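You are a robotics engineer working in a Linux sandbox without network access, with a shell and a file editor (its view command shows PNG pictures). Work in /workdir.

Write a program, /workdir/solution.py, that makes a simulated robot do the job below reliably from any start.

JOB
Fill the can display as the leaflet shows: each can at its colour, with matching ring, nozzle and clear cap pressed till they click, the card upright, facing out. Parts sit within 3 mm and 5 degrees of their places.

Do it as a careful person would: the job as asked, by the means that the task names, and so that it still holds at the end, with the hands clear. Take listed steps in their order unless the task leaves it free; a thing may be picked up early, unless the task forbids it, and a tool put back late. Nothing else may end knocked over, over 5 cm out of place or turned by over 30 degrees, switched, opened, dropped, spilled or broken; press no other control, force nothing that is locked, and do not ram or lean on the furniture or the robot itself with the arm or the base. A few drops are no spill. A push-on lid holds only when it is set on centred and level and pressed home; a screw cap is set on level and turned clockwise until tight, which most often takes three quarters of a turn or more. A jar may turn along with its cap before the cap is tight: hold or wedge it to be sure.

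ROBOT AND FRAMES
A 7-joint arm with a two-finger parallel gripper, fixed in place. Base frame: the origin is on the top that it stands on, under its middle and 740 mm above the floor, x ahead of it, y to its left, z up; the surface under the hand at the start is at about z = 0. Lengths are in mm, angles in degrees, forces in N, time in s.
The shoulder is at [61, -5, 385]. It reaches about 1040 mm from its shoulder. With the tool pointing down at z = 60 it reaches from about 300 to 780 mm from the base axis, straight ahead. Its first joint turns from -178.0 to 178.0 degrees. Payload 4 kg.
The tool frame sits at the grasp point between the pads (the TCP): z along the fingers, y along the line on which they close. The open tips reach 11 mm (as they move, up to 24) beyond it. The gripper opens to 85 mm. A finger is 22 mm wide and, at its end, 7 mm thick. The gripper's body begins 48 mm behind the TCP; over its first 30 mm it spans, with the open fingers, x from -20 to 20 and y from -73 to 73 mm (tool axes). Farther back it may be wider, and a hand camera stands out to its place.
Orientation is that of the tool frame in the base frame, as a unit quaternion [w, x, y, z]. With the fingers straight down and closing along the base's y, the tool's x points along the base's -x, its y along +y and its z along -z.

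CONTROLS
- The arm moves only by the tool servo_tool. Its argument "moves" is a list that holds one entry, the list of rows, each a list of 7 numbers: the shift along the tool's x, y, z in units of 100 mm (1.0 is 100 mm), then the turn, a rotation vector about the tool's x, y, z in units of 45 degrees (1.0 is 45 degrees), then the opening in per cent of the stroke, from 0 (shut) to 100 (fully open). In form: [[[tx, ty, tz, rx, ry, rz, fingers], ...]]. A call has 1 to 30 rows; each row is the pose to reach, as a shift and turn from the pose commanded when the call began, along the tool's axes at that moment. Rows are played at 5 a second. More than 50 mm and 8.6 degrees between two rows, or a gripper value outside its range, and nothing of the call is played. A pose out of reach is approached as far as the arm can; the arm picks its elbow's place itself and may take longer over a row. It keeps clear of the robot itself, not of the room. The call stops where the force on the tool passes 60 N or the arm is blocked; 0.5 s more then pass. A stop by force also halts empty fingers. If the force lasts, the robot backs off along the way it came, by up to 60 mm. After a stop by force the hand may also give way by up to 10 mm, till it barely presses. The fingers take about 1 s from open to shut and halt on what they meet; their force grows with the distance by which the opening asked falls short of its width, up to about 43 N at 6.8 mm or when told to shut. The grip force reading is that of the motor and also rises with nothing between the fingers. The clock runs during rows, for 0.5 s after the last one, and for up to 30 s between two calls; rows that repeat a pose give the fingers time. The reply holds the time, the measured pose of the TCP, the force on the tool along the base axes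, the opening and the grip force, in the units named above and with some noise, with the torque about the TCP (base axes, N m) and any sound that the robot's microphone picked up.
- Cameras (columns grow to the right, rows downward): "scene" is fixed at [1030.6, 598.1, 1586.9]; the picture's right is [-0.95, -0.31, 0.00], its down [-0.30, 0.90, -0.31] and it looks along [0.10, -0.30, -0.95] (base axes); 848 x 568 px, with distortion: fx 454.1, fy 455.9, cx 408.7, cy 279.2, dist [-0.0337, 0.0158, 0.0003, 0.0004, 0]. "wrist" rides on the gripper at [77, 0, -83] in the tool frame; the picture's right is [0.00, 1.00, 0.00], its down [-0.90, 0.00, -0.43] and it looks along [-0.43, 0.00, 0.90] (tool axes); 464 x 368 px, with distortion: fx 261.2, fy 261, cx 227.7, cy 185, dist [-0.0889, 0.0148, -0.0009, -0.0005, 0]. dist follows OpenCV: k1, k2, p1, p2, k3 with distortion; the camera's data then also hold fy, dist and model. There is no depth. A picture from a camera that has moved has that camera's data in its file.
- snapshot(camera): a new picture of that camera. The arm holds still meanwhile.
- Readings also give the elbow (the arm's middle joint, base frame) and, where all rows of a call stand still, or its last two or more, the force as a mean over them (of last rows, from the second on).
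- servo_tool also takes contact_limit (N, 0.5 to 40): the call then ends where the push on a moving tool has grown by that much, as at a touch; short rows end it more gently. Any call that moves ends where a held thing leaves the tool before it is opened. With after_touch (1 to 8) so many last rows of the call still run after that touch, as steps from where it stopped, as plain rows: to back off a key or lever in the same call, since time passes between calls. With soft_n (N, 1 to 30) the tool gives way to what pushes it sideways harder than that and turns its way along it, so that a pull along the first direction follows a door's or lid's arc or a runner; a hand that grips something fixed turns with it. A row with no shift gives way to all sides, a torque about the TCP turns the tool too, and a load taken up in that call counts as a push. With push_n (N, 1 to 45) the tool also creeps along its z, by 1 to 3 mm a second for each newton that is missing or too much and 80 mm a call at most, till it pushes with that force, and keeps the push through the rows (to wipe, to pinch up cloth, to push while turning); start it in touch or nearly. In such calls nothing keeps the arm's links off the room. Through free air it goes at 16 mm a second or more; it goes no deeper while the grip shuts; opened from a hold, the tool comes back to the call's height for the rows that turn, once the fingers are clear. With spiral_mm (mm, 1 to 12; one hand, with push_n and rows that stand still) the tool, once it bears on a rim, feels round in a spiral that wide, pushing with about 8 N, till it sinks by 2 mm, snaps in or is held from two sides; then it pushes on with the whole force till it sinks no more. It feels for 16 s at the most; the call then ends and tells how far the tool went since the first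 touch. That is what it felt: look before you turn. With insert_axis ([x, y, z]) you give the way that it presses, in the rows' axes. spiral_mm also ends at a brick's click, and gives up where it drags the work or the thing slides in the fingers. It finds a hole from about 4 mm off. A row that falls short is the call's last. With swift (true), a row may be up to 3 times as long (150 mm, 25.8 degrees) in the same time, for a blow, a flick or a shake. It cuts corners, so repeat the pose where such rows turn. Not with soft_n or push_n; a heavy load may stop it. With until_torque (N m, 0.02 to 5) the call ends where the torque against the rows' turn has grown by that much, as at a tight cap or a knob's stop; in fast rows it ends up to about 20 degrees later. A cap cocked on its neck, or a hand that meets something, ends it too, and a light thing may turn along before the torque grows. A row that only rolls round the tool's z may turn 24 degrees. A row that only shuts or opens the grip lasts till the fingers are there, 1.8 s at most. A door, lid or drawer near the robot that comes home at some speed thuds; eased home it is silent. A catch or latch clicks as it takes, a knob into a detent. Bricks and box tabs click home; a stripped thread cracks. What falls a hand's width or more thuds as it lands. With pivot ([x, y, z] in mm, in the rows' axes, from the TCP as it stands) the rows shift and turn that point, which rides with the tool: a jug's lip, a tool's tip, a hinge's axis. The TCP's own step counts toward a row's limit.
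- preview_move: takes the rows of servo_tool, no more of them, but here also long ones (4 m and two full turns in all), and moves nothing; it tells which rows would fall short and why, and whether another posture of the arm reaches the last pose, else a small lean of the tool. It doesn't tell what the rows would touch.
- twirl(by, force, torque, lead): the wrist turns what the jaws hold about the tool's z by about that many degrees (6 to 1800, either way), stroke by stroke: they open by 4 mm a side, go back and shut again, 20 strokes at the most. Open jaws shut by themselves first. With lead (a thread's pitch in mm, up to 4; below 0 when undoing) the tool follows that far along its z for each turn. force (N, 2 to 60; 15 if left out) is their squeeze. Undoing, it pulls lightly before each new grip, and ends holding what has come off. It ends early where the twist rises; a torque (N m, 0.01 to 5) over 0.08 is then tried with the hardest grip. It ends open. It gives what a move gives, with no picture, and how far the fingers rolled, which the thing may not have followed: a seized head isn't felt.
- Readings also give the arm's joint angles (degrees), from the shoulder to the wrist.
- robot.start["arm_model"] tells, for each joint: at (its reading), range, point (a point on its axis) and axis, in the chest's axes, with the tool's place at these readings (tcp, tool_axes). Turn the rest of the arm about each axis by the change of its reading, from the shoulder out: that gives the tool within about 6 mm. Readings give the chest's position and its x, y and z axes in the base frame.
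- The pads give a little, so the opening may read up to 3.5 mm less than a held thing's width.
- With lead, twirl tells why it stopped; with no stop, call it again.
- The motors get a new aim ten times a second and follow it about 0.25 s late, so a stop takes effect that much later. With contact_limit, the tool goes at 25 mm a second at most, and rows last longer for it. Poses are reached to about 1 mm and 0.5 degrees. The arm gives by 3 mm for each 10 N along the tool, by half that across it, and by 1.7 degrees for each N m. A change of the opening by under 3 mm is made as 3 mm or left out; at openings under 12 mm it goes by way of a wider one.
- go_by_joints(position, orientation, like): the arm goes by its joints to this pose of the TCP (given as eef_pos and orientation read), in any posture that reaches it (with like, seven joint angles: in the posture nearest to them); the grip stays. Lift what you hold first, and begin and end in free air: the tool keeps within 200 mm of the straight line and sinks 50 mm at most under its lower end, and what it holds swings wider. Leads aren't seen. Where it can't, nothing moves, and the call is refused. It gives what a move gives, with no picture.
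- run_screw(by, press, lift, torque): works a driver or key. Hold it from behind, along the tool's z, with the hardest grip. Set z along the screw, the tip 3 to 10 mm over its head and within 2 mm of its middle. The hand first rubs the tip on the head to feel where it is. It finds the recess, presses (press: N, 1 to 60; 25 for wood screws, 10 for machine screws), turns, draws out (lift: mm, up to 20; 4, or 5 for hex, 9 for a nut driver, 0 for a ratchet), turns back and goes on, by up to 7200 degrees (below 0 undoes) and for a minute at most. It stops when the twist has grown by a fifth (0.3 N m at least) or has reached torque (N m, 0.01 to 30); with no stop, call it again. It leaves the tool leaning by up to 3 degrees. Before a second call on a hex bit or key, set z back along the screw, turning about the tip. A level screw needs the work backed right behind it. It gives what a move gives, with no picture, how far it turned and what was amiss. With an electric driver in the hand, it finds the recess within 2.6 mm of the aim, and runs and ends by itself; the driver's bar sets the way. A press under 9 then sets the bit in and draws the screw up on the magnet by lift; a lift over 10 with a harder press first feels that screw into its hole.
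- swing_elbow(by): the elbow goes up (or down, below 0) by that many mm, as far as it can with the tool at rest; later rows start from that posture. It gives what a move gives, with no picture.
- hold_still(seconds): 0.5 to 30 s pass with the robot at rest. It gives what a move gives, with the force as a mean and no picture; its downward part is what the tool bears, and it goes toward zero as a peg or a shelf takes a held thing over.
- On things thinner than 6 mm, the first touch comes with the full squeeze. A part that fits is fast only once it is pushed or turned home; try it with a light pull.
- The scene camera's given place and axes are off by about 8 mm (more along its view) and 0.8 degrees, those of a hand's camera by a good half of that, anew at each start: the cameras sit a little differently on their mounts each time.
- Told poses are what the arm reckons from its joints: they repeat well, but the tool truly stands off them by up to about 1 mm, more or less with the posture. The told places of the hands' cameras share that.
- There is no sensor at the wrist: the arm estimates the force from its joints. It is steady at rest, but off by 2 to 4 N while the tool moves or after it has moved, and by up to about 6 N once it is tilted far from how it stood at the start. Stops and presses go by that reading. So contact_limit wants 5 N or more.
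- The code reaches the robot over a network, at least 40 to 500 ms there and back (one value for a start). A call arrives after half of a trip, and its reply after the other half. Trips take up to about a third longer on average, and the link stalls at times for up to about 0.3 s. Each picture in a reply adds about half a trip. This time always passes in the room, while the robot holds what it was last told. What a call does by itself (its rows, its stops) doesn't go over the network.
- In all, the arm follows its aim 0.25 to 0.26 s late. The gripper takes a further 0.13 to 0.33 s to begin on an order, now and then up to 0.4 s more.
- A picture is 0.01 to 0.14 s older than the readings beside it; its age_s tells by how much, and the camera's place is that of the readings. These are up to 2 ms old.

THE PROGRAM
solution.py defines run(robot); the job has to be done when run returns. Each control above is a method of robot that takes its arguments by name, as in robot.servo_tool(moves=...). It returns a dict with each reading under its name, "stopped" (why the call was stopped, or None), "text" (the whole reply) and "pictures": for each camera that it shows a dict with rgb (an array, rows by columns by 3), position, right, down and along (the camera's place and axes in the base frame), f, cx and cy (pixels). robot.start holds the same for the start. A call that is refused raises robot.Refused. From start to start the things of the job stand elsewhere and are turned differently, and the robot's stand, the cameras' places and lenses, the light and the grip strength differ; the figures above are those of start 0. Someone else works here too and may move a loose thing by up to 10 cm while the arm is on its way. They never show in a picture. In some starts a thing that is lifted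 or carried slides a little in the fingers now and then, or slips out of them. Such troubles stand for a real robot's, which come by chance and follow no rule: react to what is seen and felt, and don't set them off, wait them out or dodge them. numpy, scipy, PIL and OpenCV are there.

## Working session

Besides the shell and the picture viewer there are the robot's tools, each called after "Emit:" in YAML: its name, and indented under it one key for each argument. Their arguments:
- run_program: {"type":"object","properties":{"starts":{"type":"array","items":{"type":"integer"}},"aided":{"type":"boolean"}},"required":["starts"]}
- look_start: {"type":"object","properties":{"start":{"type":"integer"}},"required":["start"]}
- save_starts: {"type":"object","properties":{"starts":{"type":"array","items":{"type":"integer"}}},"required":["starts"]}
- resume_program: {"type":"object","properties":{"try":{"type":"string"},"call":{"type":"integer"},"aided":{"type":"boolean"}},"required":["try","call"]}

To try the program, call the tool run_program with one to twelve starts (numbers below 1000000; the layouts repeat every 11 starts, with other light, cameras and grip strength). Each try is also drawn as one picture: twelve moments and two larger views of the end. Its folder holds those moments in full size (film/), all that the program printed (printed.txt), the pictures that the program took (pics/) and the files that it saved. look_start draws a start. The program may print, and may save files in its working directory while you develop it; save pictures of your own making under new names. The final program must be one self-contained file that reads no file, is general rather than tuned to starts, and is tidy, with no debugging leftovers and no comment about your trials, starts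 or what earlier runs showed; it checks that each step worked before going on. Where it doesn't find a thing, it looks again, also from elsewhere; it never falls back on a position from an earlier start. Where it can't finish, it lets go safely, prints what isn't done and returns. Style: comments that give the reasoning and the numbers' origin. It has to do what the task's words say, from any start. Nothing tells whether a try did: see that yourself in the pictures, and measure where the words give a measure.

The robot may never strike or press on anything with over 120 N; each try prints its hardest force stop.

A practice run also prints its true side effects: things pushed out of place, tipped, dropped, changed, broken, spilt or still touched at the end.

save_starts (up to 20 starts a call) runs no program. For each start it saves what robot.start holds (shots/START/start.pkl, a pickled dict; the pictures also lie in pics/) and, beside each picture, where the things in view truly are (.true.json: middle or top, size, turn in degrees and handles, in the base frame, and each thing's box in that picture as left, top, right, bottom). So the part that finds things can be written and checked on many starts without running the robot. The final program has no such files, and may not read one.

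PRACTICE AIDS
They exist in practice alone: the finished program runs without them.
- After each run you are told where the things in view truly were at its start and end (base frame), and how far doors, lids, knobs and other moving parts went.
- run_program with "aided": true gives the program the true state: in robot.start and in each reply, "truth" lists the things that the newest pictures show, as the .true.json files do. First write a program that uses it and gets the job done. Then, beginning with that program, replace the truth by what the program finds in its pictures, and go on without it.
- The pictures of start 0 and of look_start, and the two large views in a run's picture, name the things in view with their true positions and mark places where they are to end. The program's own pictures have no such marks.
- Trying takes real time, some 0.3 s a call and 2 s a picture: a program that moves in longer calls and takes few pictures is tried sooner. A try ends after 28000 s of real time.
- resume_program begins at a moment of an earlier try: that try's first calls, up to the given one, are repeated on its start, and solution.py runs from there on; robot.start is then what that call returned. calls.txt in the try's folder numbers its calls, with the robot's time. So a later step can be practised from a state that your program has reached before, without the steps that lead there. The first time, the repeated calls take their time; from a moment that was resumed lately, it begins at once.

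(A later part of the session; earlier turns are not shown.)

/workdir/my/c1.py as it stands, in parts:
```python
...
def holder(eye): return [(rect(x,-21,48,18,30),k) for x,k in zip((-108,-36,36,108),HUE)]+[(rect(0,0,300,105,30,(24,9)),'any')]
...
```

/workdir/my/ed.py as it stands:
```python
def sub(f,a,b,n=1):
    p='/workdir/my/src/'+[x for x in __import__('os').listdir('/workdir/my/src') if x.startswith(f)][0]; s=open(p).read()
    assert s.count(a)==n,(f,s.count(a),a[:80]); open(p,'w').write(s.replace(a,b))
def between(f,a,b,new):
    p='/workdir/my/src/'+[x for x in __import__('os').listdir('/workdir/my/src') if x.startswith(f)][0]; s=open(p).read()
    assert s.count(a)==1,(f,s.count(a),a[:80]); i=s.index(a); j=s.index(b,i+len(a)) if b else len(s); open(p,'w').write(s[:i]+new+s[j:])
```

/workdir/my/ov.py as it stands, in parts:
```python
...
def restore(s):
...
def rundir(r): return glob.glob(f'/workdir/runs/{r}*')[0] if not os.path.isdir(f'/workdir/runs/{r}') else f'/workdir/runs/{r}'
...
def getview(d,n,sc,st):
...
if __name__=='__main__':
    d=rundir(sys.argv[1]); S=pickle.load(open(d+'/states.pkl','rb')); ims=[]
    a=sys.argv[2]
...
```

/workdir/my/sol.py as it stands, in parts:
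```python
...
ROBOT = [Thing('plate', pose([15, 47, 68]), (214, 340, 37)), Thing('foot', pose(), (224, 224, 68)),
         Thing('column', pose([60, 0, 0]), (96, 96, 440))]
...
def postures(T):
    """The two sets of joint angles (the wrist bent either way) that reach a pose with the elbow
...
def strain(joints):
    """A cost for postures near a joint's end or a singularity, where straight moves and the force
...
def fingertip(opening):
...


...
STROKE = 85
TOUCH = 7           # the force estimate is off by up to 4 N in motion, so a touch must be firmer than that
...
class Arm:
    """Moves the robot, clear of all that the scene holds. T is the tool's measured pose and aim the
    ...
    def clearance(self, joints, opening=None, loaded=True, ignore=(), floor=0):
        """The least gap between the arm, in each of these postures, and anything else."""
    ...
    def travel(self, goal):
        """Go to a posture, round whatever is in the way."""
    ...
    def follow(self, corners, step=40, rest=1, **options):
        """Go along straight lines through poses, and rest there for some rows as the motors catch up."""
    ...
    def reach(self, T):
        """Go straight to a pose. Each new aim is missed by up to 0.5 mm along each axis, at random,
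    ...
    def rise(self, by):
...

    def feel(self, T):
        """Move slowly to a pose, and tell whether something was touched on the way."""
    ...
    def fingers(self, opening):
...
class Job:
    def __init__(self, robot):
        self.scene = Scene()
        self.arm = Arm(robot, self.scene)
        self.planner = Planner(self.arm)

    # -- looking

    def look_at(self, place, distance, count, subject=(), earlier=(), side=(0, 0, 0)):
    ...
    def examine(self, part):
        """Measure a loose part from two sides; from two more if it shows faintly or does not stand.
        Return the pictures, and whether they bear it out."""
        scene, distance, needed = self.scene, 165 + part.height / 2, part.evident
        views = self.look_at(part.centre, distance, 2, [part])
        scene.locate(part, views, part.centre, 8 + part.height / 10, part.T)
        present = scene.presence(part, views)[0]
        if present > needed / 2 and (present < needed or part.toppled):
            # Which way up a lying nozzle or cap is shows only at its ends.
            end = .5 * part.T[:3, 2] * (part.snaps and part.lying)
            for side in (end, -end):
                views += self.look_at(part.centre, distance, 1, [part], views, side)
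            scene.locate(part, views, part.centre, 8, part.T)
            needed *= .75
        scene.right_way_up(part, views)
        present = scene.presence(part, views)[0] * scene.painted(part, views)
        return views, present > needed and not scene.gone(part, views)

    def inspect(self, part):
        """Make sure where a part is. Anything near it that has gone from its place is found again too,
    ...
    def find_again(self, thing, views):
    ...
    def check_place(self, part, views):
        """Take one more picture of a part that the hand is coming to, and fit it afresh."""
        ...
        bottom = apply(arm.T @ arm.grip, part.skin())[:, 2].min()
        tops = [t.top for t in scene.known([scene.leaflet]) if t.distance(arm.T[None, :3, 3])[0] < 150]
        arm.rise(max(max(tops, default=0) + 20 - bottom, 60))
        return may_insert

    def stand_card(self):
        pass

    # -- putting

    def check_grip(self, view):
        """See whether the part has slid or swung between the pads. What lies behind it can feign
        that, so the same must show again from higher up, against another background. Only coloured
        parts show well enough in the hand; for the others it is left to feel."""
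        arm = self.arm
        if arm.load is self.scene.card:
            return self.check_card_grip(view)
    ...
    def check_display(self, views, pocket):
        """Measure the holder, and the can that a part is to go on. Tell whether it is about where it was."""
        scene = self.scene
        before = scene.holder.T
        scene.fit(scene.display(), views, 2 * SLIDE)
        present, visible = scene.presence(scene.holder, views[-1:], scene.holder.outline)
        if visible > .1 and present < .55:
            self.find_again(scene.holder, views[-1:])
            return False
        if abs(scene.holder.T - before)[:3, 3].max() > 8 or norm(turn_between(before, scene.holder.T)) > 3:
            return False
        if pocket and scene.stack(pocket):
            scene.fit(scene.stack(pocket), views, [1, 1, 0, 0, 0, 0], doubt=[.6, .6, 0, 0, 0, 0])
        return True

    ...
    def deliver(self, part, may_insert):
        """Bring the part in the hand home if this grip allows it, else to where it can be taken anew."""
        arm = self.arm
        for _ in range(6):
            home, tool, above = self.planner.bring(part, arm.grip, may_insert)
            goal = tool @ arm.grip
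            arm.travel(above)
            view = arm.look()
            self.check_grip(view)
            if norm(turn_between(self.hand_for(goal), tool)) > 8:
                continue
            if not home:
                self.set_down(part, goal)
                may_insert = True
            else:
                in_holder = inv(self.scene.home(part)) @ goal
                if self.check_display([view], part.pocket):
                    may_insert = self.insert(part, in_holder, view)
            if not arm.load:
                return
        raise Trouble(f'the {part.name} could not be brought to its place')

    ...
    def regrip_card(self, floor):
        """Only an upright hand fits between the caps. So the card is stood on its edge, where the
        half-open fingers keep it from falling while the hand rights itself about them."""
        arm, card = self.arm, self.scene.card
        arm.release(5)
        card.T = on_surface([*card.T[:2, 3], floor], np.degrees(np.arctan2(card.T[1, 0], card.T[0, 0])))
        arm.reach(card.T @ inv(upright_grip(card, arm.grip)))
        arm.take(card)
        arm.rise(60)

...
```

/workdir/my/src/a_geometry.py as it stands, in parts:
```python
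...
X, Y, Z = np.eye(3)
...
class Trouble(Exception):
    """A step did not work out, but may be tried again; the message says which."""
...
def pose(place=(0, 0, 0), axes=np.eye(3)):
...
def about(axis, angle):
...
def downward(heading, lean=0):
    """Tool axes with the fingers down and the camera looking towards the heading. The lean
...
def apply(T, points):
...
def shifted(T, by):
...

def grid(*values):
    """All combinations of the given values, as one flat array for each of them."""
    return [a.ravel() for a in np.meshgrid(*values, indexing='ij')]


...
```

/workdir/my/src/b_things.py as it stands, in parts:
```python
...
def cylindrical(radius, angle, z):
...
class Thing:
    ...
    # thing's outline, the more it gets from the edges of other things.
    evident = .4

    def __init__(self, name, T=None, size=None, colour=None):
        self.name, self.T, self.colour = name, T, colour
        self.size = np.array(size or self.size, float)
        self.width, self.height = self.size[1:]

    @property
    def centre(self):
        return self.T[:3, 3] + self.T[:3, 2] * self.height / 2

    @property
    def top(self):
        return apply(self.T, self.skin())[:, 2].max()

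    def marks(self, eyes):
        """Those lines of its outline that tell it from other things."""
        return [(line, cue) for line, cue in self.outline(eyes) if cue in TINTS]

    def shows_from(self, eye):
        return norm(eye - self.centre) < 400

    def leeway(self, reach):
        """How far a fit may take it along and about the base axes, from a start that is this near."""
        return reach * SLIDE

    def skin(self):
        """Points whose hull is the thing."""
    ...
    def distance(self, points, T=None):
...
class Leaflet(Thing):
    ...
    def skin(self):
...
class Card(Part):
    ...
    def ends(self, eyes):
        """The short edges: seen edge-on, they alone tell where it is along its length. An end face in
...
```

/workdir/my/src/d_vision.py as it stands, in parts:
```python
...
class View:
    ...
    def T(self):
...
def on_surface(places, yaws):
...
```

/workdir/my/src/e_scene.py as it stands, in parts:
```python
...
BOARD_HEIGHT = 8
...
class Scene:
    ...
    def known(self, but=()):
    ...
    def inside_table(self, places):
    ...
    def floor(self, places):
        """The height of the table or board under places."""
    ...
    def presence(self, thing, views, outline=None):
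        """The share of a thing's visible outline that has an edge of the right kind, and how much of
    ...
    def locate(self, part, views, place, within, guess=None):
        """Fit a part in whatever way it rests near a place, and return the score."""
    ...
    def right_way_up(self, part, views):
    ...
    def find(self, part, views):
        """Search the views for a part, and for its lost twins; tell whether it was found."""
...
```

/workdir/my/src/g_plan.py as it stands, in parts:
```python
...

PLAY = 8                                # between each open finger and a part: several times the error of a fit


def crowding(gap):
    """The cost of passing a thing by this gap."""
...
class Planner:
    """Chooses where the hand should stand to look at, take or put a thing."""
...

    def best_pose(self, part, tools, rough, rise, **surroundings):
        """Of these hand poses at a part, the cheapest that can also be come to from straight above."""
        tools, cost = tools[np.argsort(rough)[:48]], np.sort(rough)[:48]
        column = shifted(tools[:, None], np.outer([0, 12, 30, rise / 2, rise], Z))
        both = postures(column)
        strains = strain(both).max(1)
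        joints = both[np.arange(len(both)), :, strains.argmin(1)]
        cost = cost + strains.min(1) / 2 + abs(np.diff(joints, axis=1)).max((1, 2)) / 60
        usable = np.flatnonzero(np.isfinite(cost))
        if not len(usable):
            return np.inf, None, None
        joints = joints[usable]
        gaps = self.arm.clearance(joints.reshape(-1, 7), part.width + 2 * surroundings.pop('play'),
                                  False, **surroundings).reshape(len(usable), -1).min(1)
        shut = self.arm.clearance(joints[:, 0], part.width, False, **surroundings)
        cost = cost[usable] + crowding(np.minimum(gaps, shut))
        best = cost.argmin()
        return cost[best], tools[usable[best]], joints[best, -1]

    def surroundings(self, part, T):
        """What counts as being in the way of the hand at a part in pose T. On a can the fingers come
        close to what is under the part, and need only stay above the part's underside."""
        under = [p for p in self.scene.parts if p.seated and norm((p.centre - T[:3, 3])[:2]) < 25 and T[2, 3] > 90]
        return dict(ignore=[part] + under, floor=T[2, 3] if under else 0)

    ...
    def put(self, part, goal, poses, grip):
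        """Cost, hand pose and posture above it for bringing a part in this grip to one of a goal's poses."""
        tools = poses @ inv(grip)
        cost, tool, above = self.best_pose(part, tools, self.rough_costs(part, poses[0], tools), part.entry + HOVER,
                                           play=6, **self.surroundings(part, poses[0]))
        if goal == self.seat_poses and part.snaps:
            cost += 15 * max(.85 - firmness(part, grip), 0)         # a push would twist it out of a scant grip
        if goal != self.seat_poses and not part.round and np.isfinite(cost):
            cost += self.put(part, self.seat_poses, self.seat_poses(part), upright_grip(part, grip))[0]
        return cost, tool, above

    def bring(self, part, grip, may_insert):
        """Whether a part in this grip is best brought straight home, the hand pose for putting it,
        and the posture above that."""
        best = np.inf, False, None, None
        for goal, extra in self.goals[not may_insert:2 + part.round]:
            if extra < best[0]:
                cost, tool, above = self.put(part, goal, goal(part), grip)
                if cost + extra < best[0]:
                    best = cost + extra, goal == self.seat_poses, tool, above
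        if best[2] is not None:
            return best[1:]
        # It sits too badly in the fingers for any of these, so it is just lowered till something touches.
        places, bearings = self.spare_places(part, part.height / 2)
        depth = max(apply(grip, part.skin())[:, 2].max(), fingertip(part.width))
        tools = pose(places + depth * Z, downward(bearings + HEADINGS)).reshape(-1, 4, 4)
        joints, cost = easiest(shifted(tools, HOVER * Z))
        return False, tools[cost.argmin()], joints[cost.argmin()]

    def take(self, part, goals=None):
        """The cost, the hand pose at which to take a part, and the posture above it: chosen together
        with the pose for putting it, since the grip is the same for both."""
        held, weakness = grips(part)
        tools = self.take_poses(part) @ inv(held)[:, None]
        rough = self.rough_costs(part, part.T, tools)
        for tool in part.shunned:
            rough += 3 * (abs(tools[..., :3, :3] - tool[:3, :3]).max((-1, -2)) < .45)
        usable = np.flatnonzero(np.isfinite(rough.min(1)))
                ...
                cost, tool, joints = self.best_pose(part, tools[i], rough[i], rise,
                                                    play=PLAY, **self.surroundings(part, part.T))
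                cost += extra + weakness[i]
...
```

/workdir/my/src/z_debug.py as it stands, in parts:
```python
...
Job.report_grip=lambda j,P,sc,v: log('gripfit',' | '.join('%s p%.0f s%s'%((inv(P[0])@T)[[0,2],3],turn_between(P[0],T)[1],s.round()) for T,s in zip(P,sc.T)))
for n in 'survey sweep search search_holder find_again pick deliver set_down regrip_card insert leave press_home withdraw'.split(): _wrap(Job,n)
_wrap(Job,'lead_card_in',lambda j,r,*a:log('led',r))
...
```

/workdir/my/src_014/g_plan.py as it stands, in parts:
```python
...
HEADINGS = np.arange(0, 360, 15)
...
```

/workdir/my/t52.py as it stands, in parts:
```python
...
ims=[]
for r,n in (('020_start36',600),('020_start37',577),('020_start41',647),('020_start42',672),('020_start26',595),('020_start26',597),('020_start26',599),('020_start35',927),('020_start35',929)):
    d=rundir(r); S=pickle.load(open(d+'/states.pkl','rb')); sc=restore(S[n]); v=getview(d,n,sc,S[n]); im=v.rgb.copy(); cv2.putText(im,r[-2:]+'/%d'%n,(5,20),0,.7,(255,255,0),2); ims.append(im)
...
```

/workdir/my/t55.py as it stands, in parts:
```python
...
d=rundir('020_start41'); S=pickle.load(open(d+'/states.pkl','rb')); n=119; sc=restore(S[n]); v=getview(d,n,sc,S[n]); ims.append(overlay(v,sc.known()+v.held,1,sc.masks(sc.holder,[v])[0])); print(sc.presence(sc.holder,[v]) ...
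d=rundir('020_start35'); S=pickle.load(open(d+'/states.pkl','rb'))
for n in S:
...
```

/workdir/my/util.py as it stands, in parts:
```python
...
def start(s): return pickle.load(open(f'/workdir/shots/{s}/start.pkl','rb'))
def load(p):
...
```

```bash
cd /workdir/my; cat > e3.py <<'EOF'
from ed import *
sub('h', '''        if visible > .1 and present < .55:
            self.find_again(scene.holder, views[-1:])
            return False
''', '''        if visible > .1 and present < self.holder_shows:
            self.find_again(scene.holder, views[-1:])
            if abs(scene.holder.T - before).max() < 3:
                self.holder_shows = present - .1        # a false alarm
            return False
''')
sub('h', "        may_insert = True\n        for _ in range(7):", "        # In its place the holder has a presence of 0.9 or more; pushed along its length, of up to 0.8.\n        may_insert, self.holder_shows = True, .82\n        for _ in range(7):")
sub('h', "        self.planner = Planner(self.arm)\n", "        self.planner = Planner(self.arm)\n        self.holder_shows = None\n")
between('h', "        scene, distance, needed = self.scene, 165", "        scene.right_way_up(", '''        scene, views, needed = self.scene, [], part.evident

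        def look_twice(within):
            for side in (.4, -.4):
                views.extend(self.look_at(part.centre, 165 + part.height / 2, 1, [part], views, side * part.telling))
            scene.locate(part, views, part.centre, within, part.T)
            return scene.presence(part, views)[0]

        present = look_twice(8 + part.height / 10)
        if present > needed / 2 and (present < needed or part.toppled and part.round):
            look_twice(8)
            needed *= .75
''')
sub('b', '''    def leeway(self, reach):
        return [reach, reach, 2, 6, 6, 6]
''', '''    @property
    def telling(self):
        """The line, if any, along which to look at it: which way up a lying part is shows only at its ends."""
        return self.T[:3, 2] * (self.snaps and self.lying)

    def leeway(self, reach):
        return [reach, reach, 2, 6, 6, 6]
''')
sub('b', '''    def leeway(self, reach):
        askew''', '''    @property
    def telling(self):
        return self.T[:3, 1] * (not self.lying)

    def leeway(self, reach):
        askew''')
between('g', "    def best_pose(self", "    def surroundings", '''    def path_costs(self, paths, opening, **surroundings):
        """What each of these series of hand poses costs in strain and crowding, and its postures."""
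        both = postures(paths)
        strains = strain(both).max(1)
        joints = both[np.arange(len(both)), :, strains.argmin(1)]
        cost = strains.min(1) / 2 + abs(np.diff(joints, axis=1)).max((1, 2)) / 60
        usable = np.isfinite(cost)
        cost[~usable] = np.inf
        if usable.any():
            gaps = self.arm.clearance(joints[usable].reshape(-1, 7), opening, False, **surroundings)
            cost[usable] += crowding(gaps.reshape(usable.sum(), -1).min(1))
        return cost, joints

    def best_pose(self, part, tools, rough, rise, play, **surroundings):
        """Of these hand poses at a part, the cheapest that can also be come to from straight above."""
        tools, rough = tools[np.argsort(rough)[:48]], np.sort(rough)[:48]
        column = shifted(tools[:, None], np.outer([0, 12, 30, rise / 2, rise], Z))
        cost, joints = self.path_costs(column, part.width + 2 * play, **surroundings)
        cost += rough
        usable = np.flatnonzero(np.isfinite(cost))
        if not len(usable):
            return np.inf, None, None
        cost[usable] += crowding(self.arm.clearance(joints[usable, 0], part.width, False, **surroundings)) / 2
        return cost.min(), tools[cost.argmin()], joints[cost.argmin(), -1]

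''')
sub('g', "                                           play=6, **self", "                                           6, **self")
sub('g', "                                                    play=PLAY, **self", "                                                    PLAY, **self")
sub('g', "        if best[2] is not None:\n            return best[1:]", "        if best[2] is not None:\n            return best[1:]")
open('/workdir/my/src/g_plan.py','a').write('''
    def tipping_place(self):
        """The pose in which the flat card is best laid with its lower edge against the side of a board."""
        scene, card = self.scene, self.scene.card
        sides = [board.T @ pose(axes=about(Z, 90 * i)) @ pose([board.size[i % 2] / 2, along, 2])
                 for board in scene.boards for i in range(4)
                 for along in np.arange(0, board.size[1 - i % 2] / 2 - 50, 40) * [[1], [-1]] @ [] ]
''')
between('g', "    def tipping_place(self):", None, '''    def tipping_place(self):
        """The pose in which the flat card is best laid with its lower edge against the side of a board."""
        scene, card = self.scene, self.scene.card
        sides = np.array([board.T @ pose(axes=about(Z, 90 * i)) @ pose([board.size[i % 2] / 2, along, 2])
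                          for board in scene.boards for i in range(4) for along in np.arange(-160, 161, 40)
                          if abs(along) < board.size[1 - i % 2] / 2 - 50])
        places = sides @ pose(axes=about(Y, 90) @ about(Z, -90 * np.sign(card.T[2, 1])))
        # It needs bare table to be turned on, and a way there on which it meets no step and no thing.
        middles = apply(places, RUN_UP * Z[None])
        yard = middles + cylindrical(68, np.radians(HEADINGS), 0)
        way = apply(card.T, card.skin()) + np.multiply.outer(np.linspace(0, 1, 30), middles - card.centre)
        floors = scene.floor(way)
        steps = (np.diff(floors, axis=0) > 0).any(-1) & (floors[:-1].mean(-1) < BOARD_HEIGHT / 2)
        cost = norm(middles[:, 0] - card.centre, axis=1) / 100 + steps.sum(0)
        cost += 20 * ((scene.floor(yard) > 0) | (scene.inside_table(yard) < 10)).any(1)
        for thing in scene.known([card]) + ROBOT:
            cost += (thing.distance(way.reshape(-1, 3)).reshape(floors.shape).min(-1) < 5).sum(0)
        tools = pose(apply(places, np.outer([RUN_UP + 55, RUN_UP, 0], Z)) + 40 * Z)
        options = [tools @ pose(axes=downward(heading)) for heading in HEADINGS[::3]]
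        cost += np.sort([self.path_costs(paths, STROKE, ignore=[card])[0] for paths in options], 0)[-2].clip(0, 30)
        return places[cost.argmin()]
''')
sub('g', "PLAY = 8                                # between each open finger and a part: several times the error of a fit\n",
"""PLAY = 8            # between each open finger and a part: several times the error of a fit
RUN_UP = 78         # a flat card is turned this far from a board, which its corners then miss by 14 mm
""")
between('h', "    def stand_card(self):", "    # -- putting", '''    # -- a card that has fallen over

    def stand_card(self):
        """Lying flat, the card can't be taken by its faces, and a grip from edge to edge would spoil it. So
        it is slid to the side of a board, and tipped up against that."""
        card, place = self.scene.card, None
        for _ in range(12):
            if not card.toppled:
                return
            if not card.lying:
                self.lay_card_down()
                place = None
            else:
                if place is None or place[2, 1] * card.T[2, 1] < 0:
                    place = self.planner.tipping_place()
                way = (apply(place, RUN_UP * Z[None])[0] - card.centre) * [1, 1, 0]
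                turn = (heading_of(place) - heading_of(card.T) + 180) % 360 - 180
                if norm(way) > 14:
                    self.drag_card(way)
                elif abs(turn) > 12:
                    self.turn_card(np.clip(turn, -120, 120))
                else:
                    self.tip_card_up(place)
            self.arm.fingers(STROKE)
            self.inspect(card)
        raise Trouble('the card could not be stood up')

    def set_fingertips(self, paths, opening):
        """Feel the fingertips down at the start of the easiest of these paths. Return the hand's poses along
        it, at the height that was felt."""
        arm, paths = self.arm, paths @ pose(-fingertip(opening) * Z)
        cost, joints = self.planner.path_costs(np.hstack([shifted(paths[:, :1], 60 * Z), shifted(paths, 12 * Z)]),
                                               opening, ignore=[self.scene.card])
        if not np.isfinite(cost.min()):
            raise Trouble('the hand finds no room at the card')
        path = paths[cost.argmin()]
        arm.fingers(opening)
        arm.travel(joints[cost.argmin(), 0])
        self.check_place(self.scene.card, [])
        arm.reach(shifted(path[0], 20 * Z))
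        arm.feel(shifted(path[0], -12 * Z))
        return shifted(path, (arm.T - path[0])[2, 3] * Z)

    def drag_card(self, way):
        """The pads grip its face better than the table does."""
        card, share = self.scene.card, np.linspace(0, 1, 8)
        heading, lean = grid(HEADINGS, [5, 20, 35])
        axes = downward(heading[:, None], lean[:, None] * (1 - share) + 5 * share)
        path = self.set_fingertips(pose(card.centre + np.outer(share, way), axes), 20)
        self.arm.follow(path[1:], step=7, rest=3, push_n=TOUCH)
        self.arm.rise(60)
        card.T = shifted(card.T, way + (2 - card.centre[2]) * Z)

    def turn_card(self, by):
        """The fingers stand on either side of it without gripping, which gives it 13 degrees of slack."""
        card = self.scene.card
        headings = heading_of(card.T) + np.add.outer([0, 180], np.linspace(0, by + 13 * np.sign(by), 10))
        path = self.set_fingertips(pose(card.centre, downward(headings)), card.height + 7)
        self.arm.follow(shifted(path, 1.5 * Z), rest=3)
        self.arm.rise(60)
        card.T = pose(card.centre, about(Z, by)) @ shifted(card.T, -card.centre)

    def tip_card_up(self, place):
        """The sides of the fingertips push its upper edge till the lower one meets the board. Then they swing
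        up round that edge, on a circle that is a little too tight, so that the card stays pinned."""
        arm, card, out = self.arm, self.scene.card, place[:3, 2]
        middles = apply(place, np.outer([RUN_UP + 55, 65, 11], Z)) + np.outer([0, 0, 65], Z)
        path = self.set_fingertips(pose(middles, downward(heading_of(place) + np.array([[90], [-90]]))), 50)
        arm.reach(shifted(path[0], 1.8 * Z))
        if not arm.feel(shifted(path[1], 1.8 * Z)):
            arm.rise(60)
            raise Trouble('the card did not meet the board')
        corner = shifted(arm.aim, (arm.T - arm.aim)[:3, 3] @ out * out - 65 * out - 1.8 * Z)
        angle = np.radians(np.r_[0, 0, 0:91:5])[:, None]
        swing = np.cos(angle) * (63.5 * out + 1.8 * Z) + np.sin(angle) * (63.5 * Z + 2 * out)
        arm.follow(shifted(corner, swing), rest=3)
        arm.rise(40)
        card.T = on_surface((corner[:3, 3] - 9 * out) * [1, 1, 0], heading_of(place))

    def lay_card_down(self):
        """It stands on its head, so it is pushed over onto its back, where its print will show."""
        arm, card = self.arm, self.scene.card
        tips = card.centre + 20 * Z + np.outer([-25, 40], card.T[:3, 1])
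        paths = pose(tips + fingertip(0) * Z, downward(HEADINGS)[:, None])
        cost, joints = self.planner.path_costs(np.hstack([shifted(paths[:, :1], 60 * Z), paths]), 0, ignore=[card])
        if not np.isfinite(cost.min()):
            raise Trouble('the hand finds no room at the card')
        arm.fingers(0)
        arm.travel(joints[cost.argmin(), 0])
        arm.follow(paths[cost.argmin()], step=10)
        arm.rise(60)
        card.last_seen, card.T = tips[1] * [1, 1, 0], None

''')
sub('a', "def grid(*values):", '''def heading_of(T):
    """The direction of a pose's x axis, seen from above."""
    return np.degrees(np.arctan2(T[1, 0], T[0, 0]))


def grid(*values):''')
sub('h', "np.degrees(np.arctan2(card.T[1, 0], card.T[0, 0])))", "heading_of(card.T))")
sub('z', "leave press_home withdraw'", "leave press_home withdraw drag_card turn_card tip_card_up lay_card_down'")
EOF
python e3.py; cat > t59.py <<'EOF'
from ov import *
for r,ns,ck in (('020_start26',(595,597,599),593),('020_start35',(927,929,931),925)):
    d=rundir(r); S=pickle.load(open(d+'/states.pkl','rb')); ns=[n for n in S if ns[0]<=n<=ns[-1]][:3]; sc=restore(S[ns[0]]); vs=[getview(d,n,sc,S[n]) for n in ns]
    t=time.time(); print(sc.find(sc.card,vs),time.time()-t); c=sc.card; print(c.T.round(2),c.centre,sc.presence(c,vs))
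    class R: start=pickle.load(open('/workdir/shots/0/start.pkl','rb'))
    arm=Arm(R,sc); arm.unknown_below=0; pl=Planner(arm); t=time.time(); P=pl.tipping_place(); print(P.round(2),time.time()-t,[(b.centre,b.size,heading_of(b.T)) for b in sc.boards])
    s=S[ns[0]]
    for th in s['things']:
        if th.get('seated') and 'can' in th['name']: th['sunk']=22
    pickle.dump(dict(s,asked=100),open(d+'/ck_%d.pkl'%ck,'wb'))
EOF
python t59.py; W=100 ./lg.sh 020_start35 923 927 all
```

```text
True 1.746283769607544
[[  0.7  -0.   -0.8 408.2]
 [  0.8  -0.    0.7 335.1]
 [ -0.   -1.   -0.   10. ]
 [  0.    0.    0.    1. ]] [383.7 356.4  10. ] (np.float32(1.0), np.float32(3.0))
[[  0.7   0.    0.7 503.4]
 [  0.7   0.   -0.7 304.3]
 [ -0.    1.    0.    2. ]
 [  0.    0.    0.    1. ]] 0.05478405952453613 [(array([370. , 324.5,   4. ]), array([302.1, 217.3,   8. ]), np.float64(45.00000000000001)), (array([784.8, -73.8,   4. ]), array([253.3, 187.6,   8. ]), np.float64(45.00000000000001))]
True 1.7699024677276611
[[  0.5   0.   -0.9 534.9]
 [  0.9   0.    0.5 323.3]
 [  0.   -1.    0.   10. ]
 [  0.    0.    0.    1. ]] [506.3 338.9  10. ] (np.float32(1.0), np.float32(3.0))
[[ -0.7  -0.    0.7 517.5]
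 [  0.7  -0.    0.7 387.6]
 [ -0.    1.    0.    2. ]
 [  0.    0.    0.    1. ]] 0.053160905838012695 [(array([439. , 252.5,   4. ]), array([302.1, 217.3,   8. ]), np.float64(45.00000000000001)), (array([ 826.8, -132.9,    4. ]), array([254.8, 186. ,   8. ]), np.float64(41.28470993041993))]
923 . go_by [355.3 187.9 494.8] F [2.5 0.8 -2.1] op 4.1 g 24.0 q [31 5 -1 85 0 90 0] 
924 . go_by [453.7 249.7 347.9] F [0.2 -0.6 -0.6] op 0.0 g 21.8 q [32 35 -1 70 0 90 0] the held thin
924 !! TROUBLE the card slipped out of the fingers
924 > pick card
925 . servo 2 [453.6 249.7 347.8] F [0.2 -0.6 -0.6] op 85.3 g 0.0 q 
925 > inspect card
925 > search card
926 . go_by [503.1 278.5 234.] F [-0.8 0.6 -1.] op 85.3 g 0.1 q [32 43 0 76 0 68 -2] 
```

```bash
cd /workdir/my; ls; wc -l src/*.py; cat mode.txt; cat resume.txt 2>/dev/null
```

```text
D0.npy
D4.npy
a.png
b.png
base.py
build.py
c1.py
c2.py
c3.py
c4.py
carve.py
core0.py
cs.py
dry.py
e1.py
e10.py
e11.py
e2.py
e3.py
e4.py
e5.py
e6.py
e7.py
e8.py
e9.py
ed.py
kin0.py
lay.py
lay0.pkl
lay1.pkl
lay10.pkl
lay2.pkl
lay3.pkl
lay4.pkl
lay5.pkl
lay6.pkl
lay7.pkl
lay8.pkl
lay9.pkl
lg.sh
m1.py
m2.py
map.py
mode.txt
off.py
ov.py
resume.txt
s0.png
scenes.png
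slips.py
sol.py
src
src_014
src_017
src_019
src_020
stats.py
sv.pkl
sv.py
sv_008_start0.pkl
sv_008_start1.pkl
sv_008_start10.pkl
sv_008_start2.pkl
sv_008_start3.pkl
sv_008_start4.pkl
sv_008_start5.pkl
sv_008_start6.pkl
sv_008_start7.pkl
sv_008_start8.pkl
sv_008_start9.pkl
sv_015_start0.pkl
sv_015_start1.pkl
sv_015_start5.pkl
sv_015_start7.pkl
sv_018_start12.pkl
sv_018_start18.pkl
sv_018_start20.pkl
t1.py
t10.py
t11.py
t12.py
t13.py
t2.py
t20.py
t21.py
t22.py
t23.py
t24.py
t25.py
t26.py
t27.py
t28.py
t29.py
t3.py
t30.py
t31.py
t32.py
t33.py
t34.py
t35.py
t36.py
t37.py
t38.py
t39.py
t4.py
t40.py
t41.py
t42.py
t5.py
t50.py
t50_0.pkl
t50_1.pkl
t51.py
t52.py
t53.py
t54.py
t55.py
t56.py
t57.py
t58.py
t59.py
t6.py
t7.py
t8.py
t9.py
touch.py
util.py
v1.py
wrists.png
    91 src/a_geometry.py
   314 src/b_things.py
    91 src/c_armmodel.py
   222 src/d_vision.py
   391 src/e_scene.py
   221 src/f_arm.py
   244 src/g_plan.py
   562 src/h_job.py
   118 src/z_debug.py
    26 src/z_exp1.py
  2280 total
full
/workdir/runs/016_start0/ck_292.pkl
```

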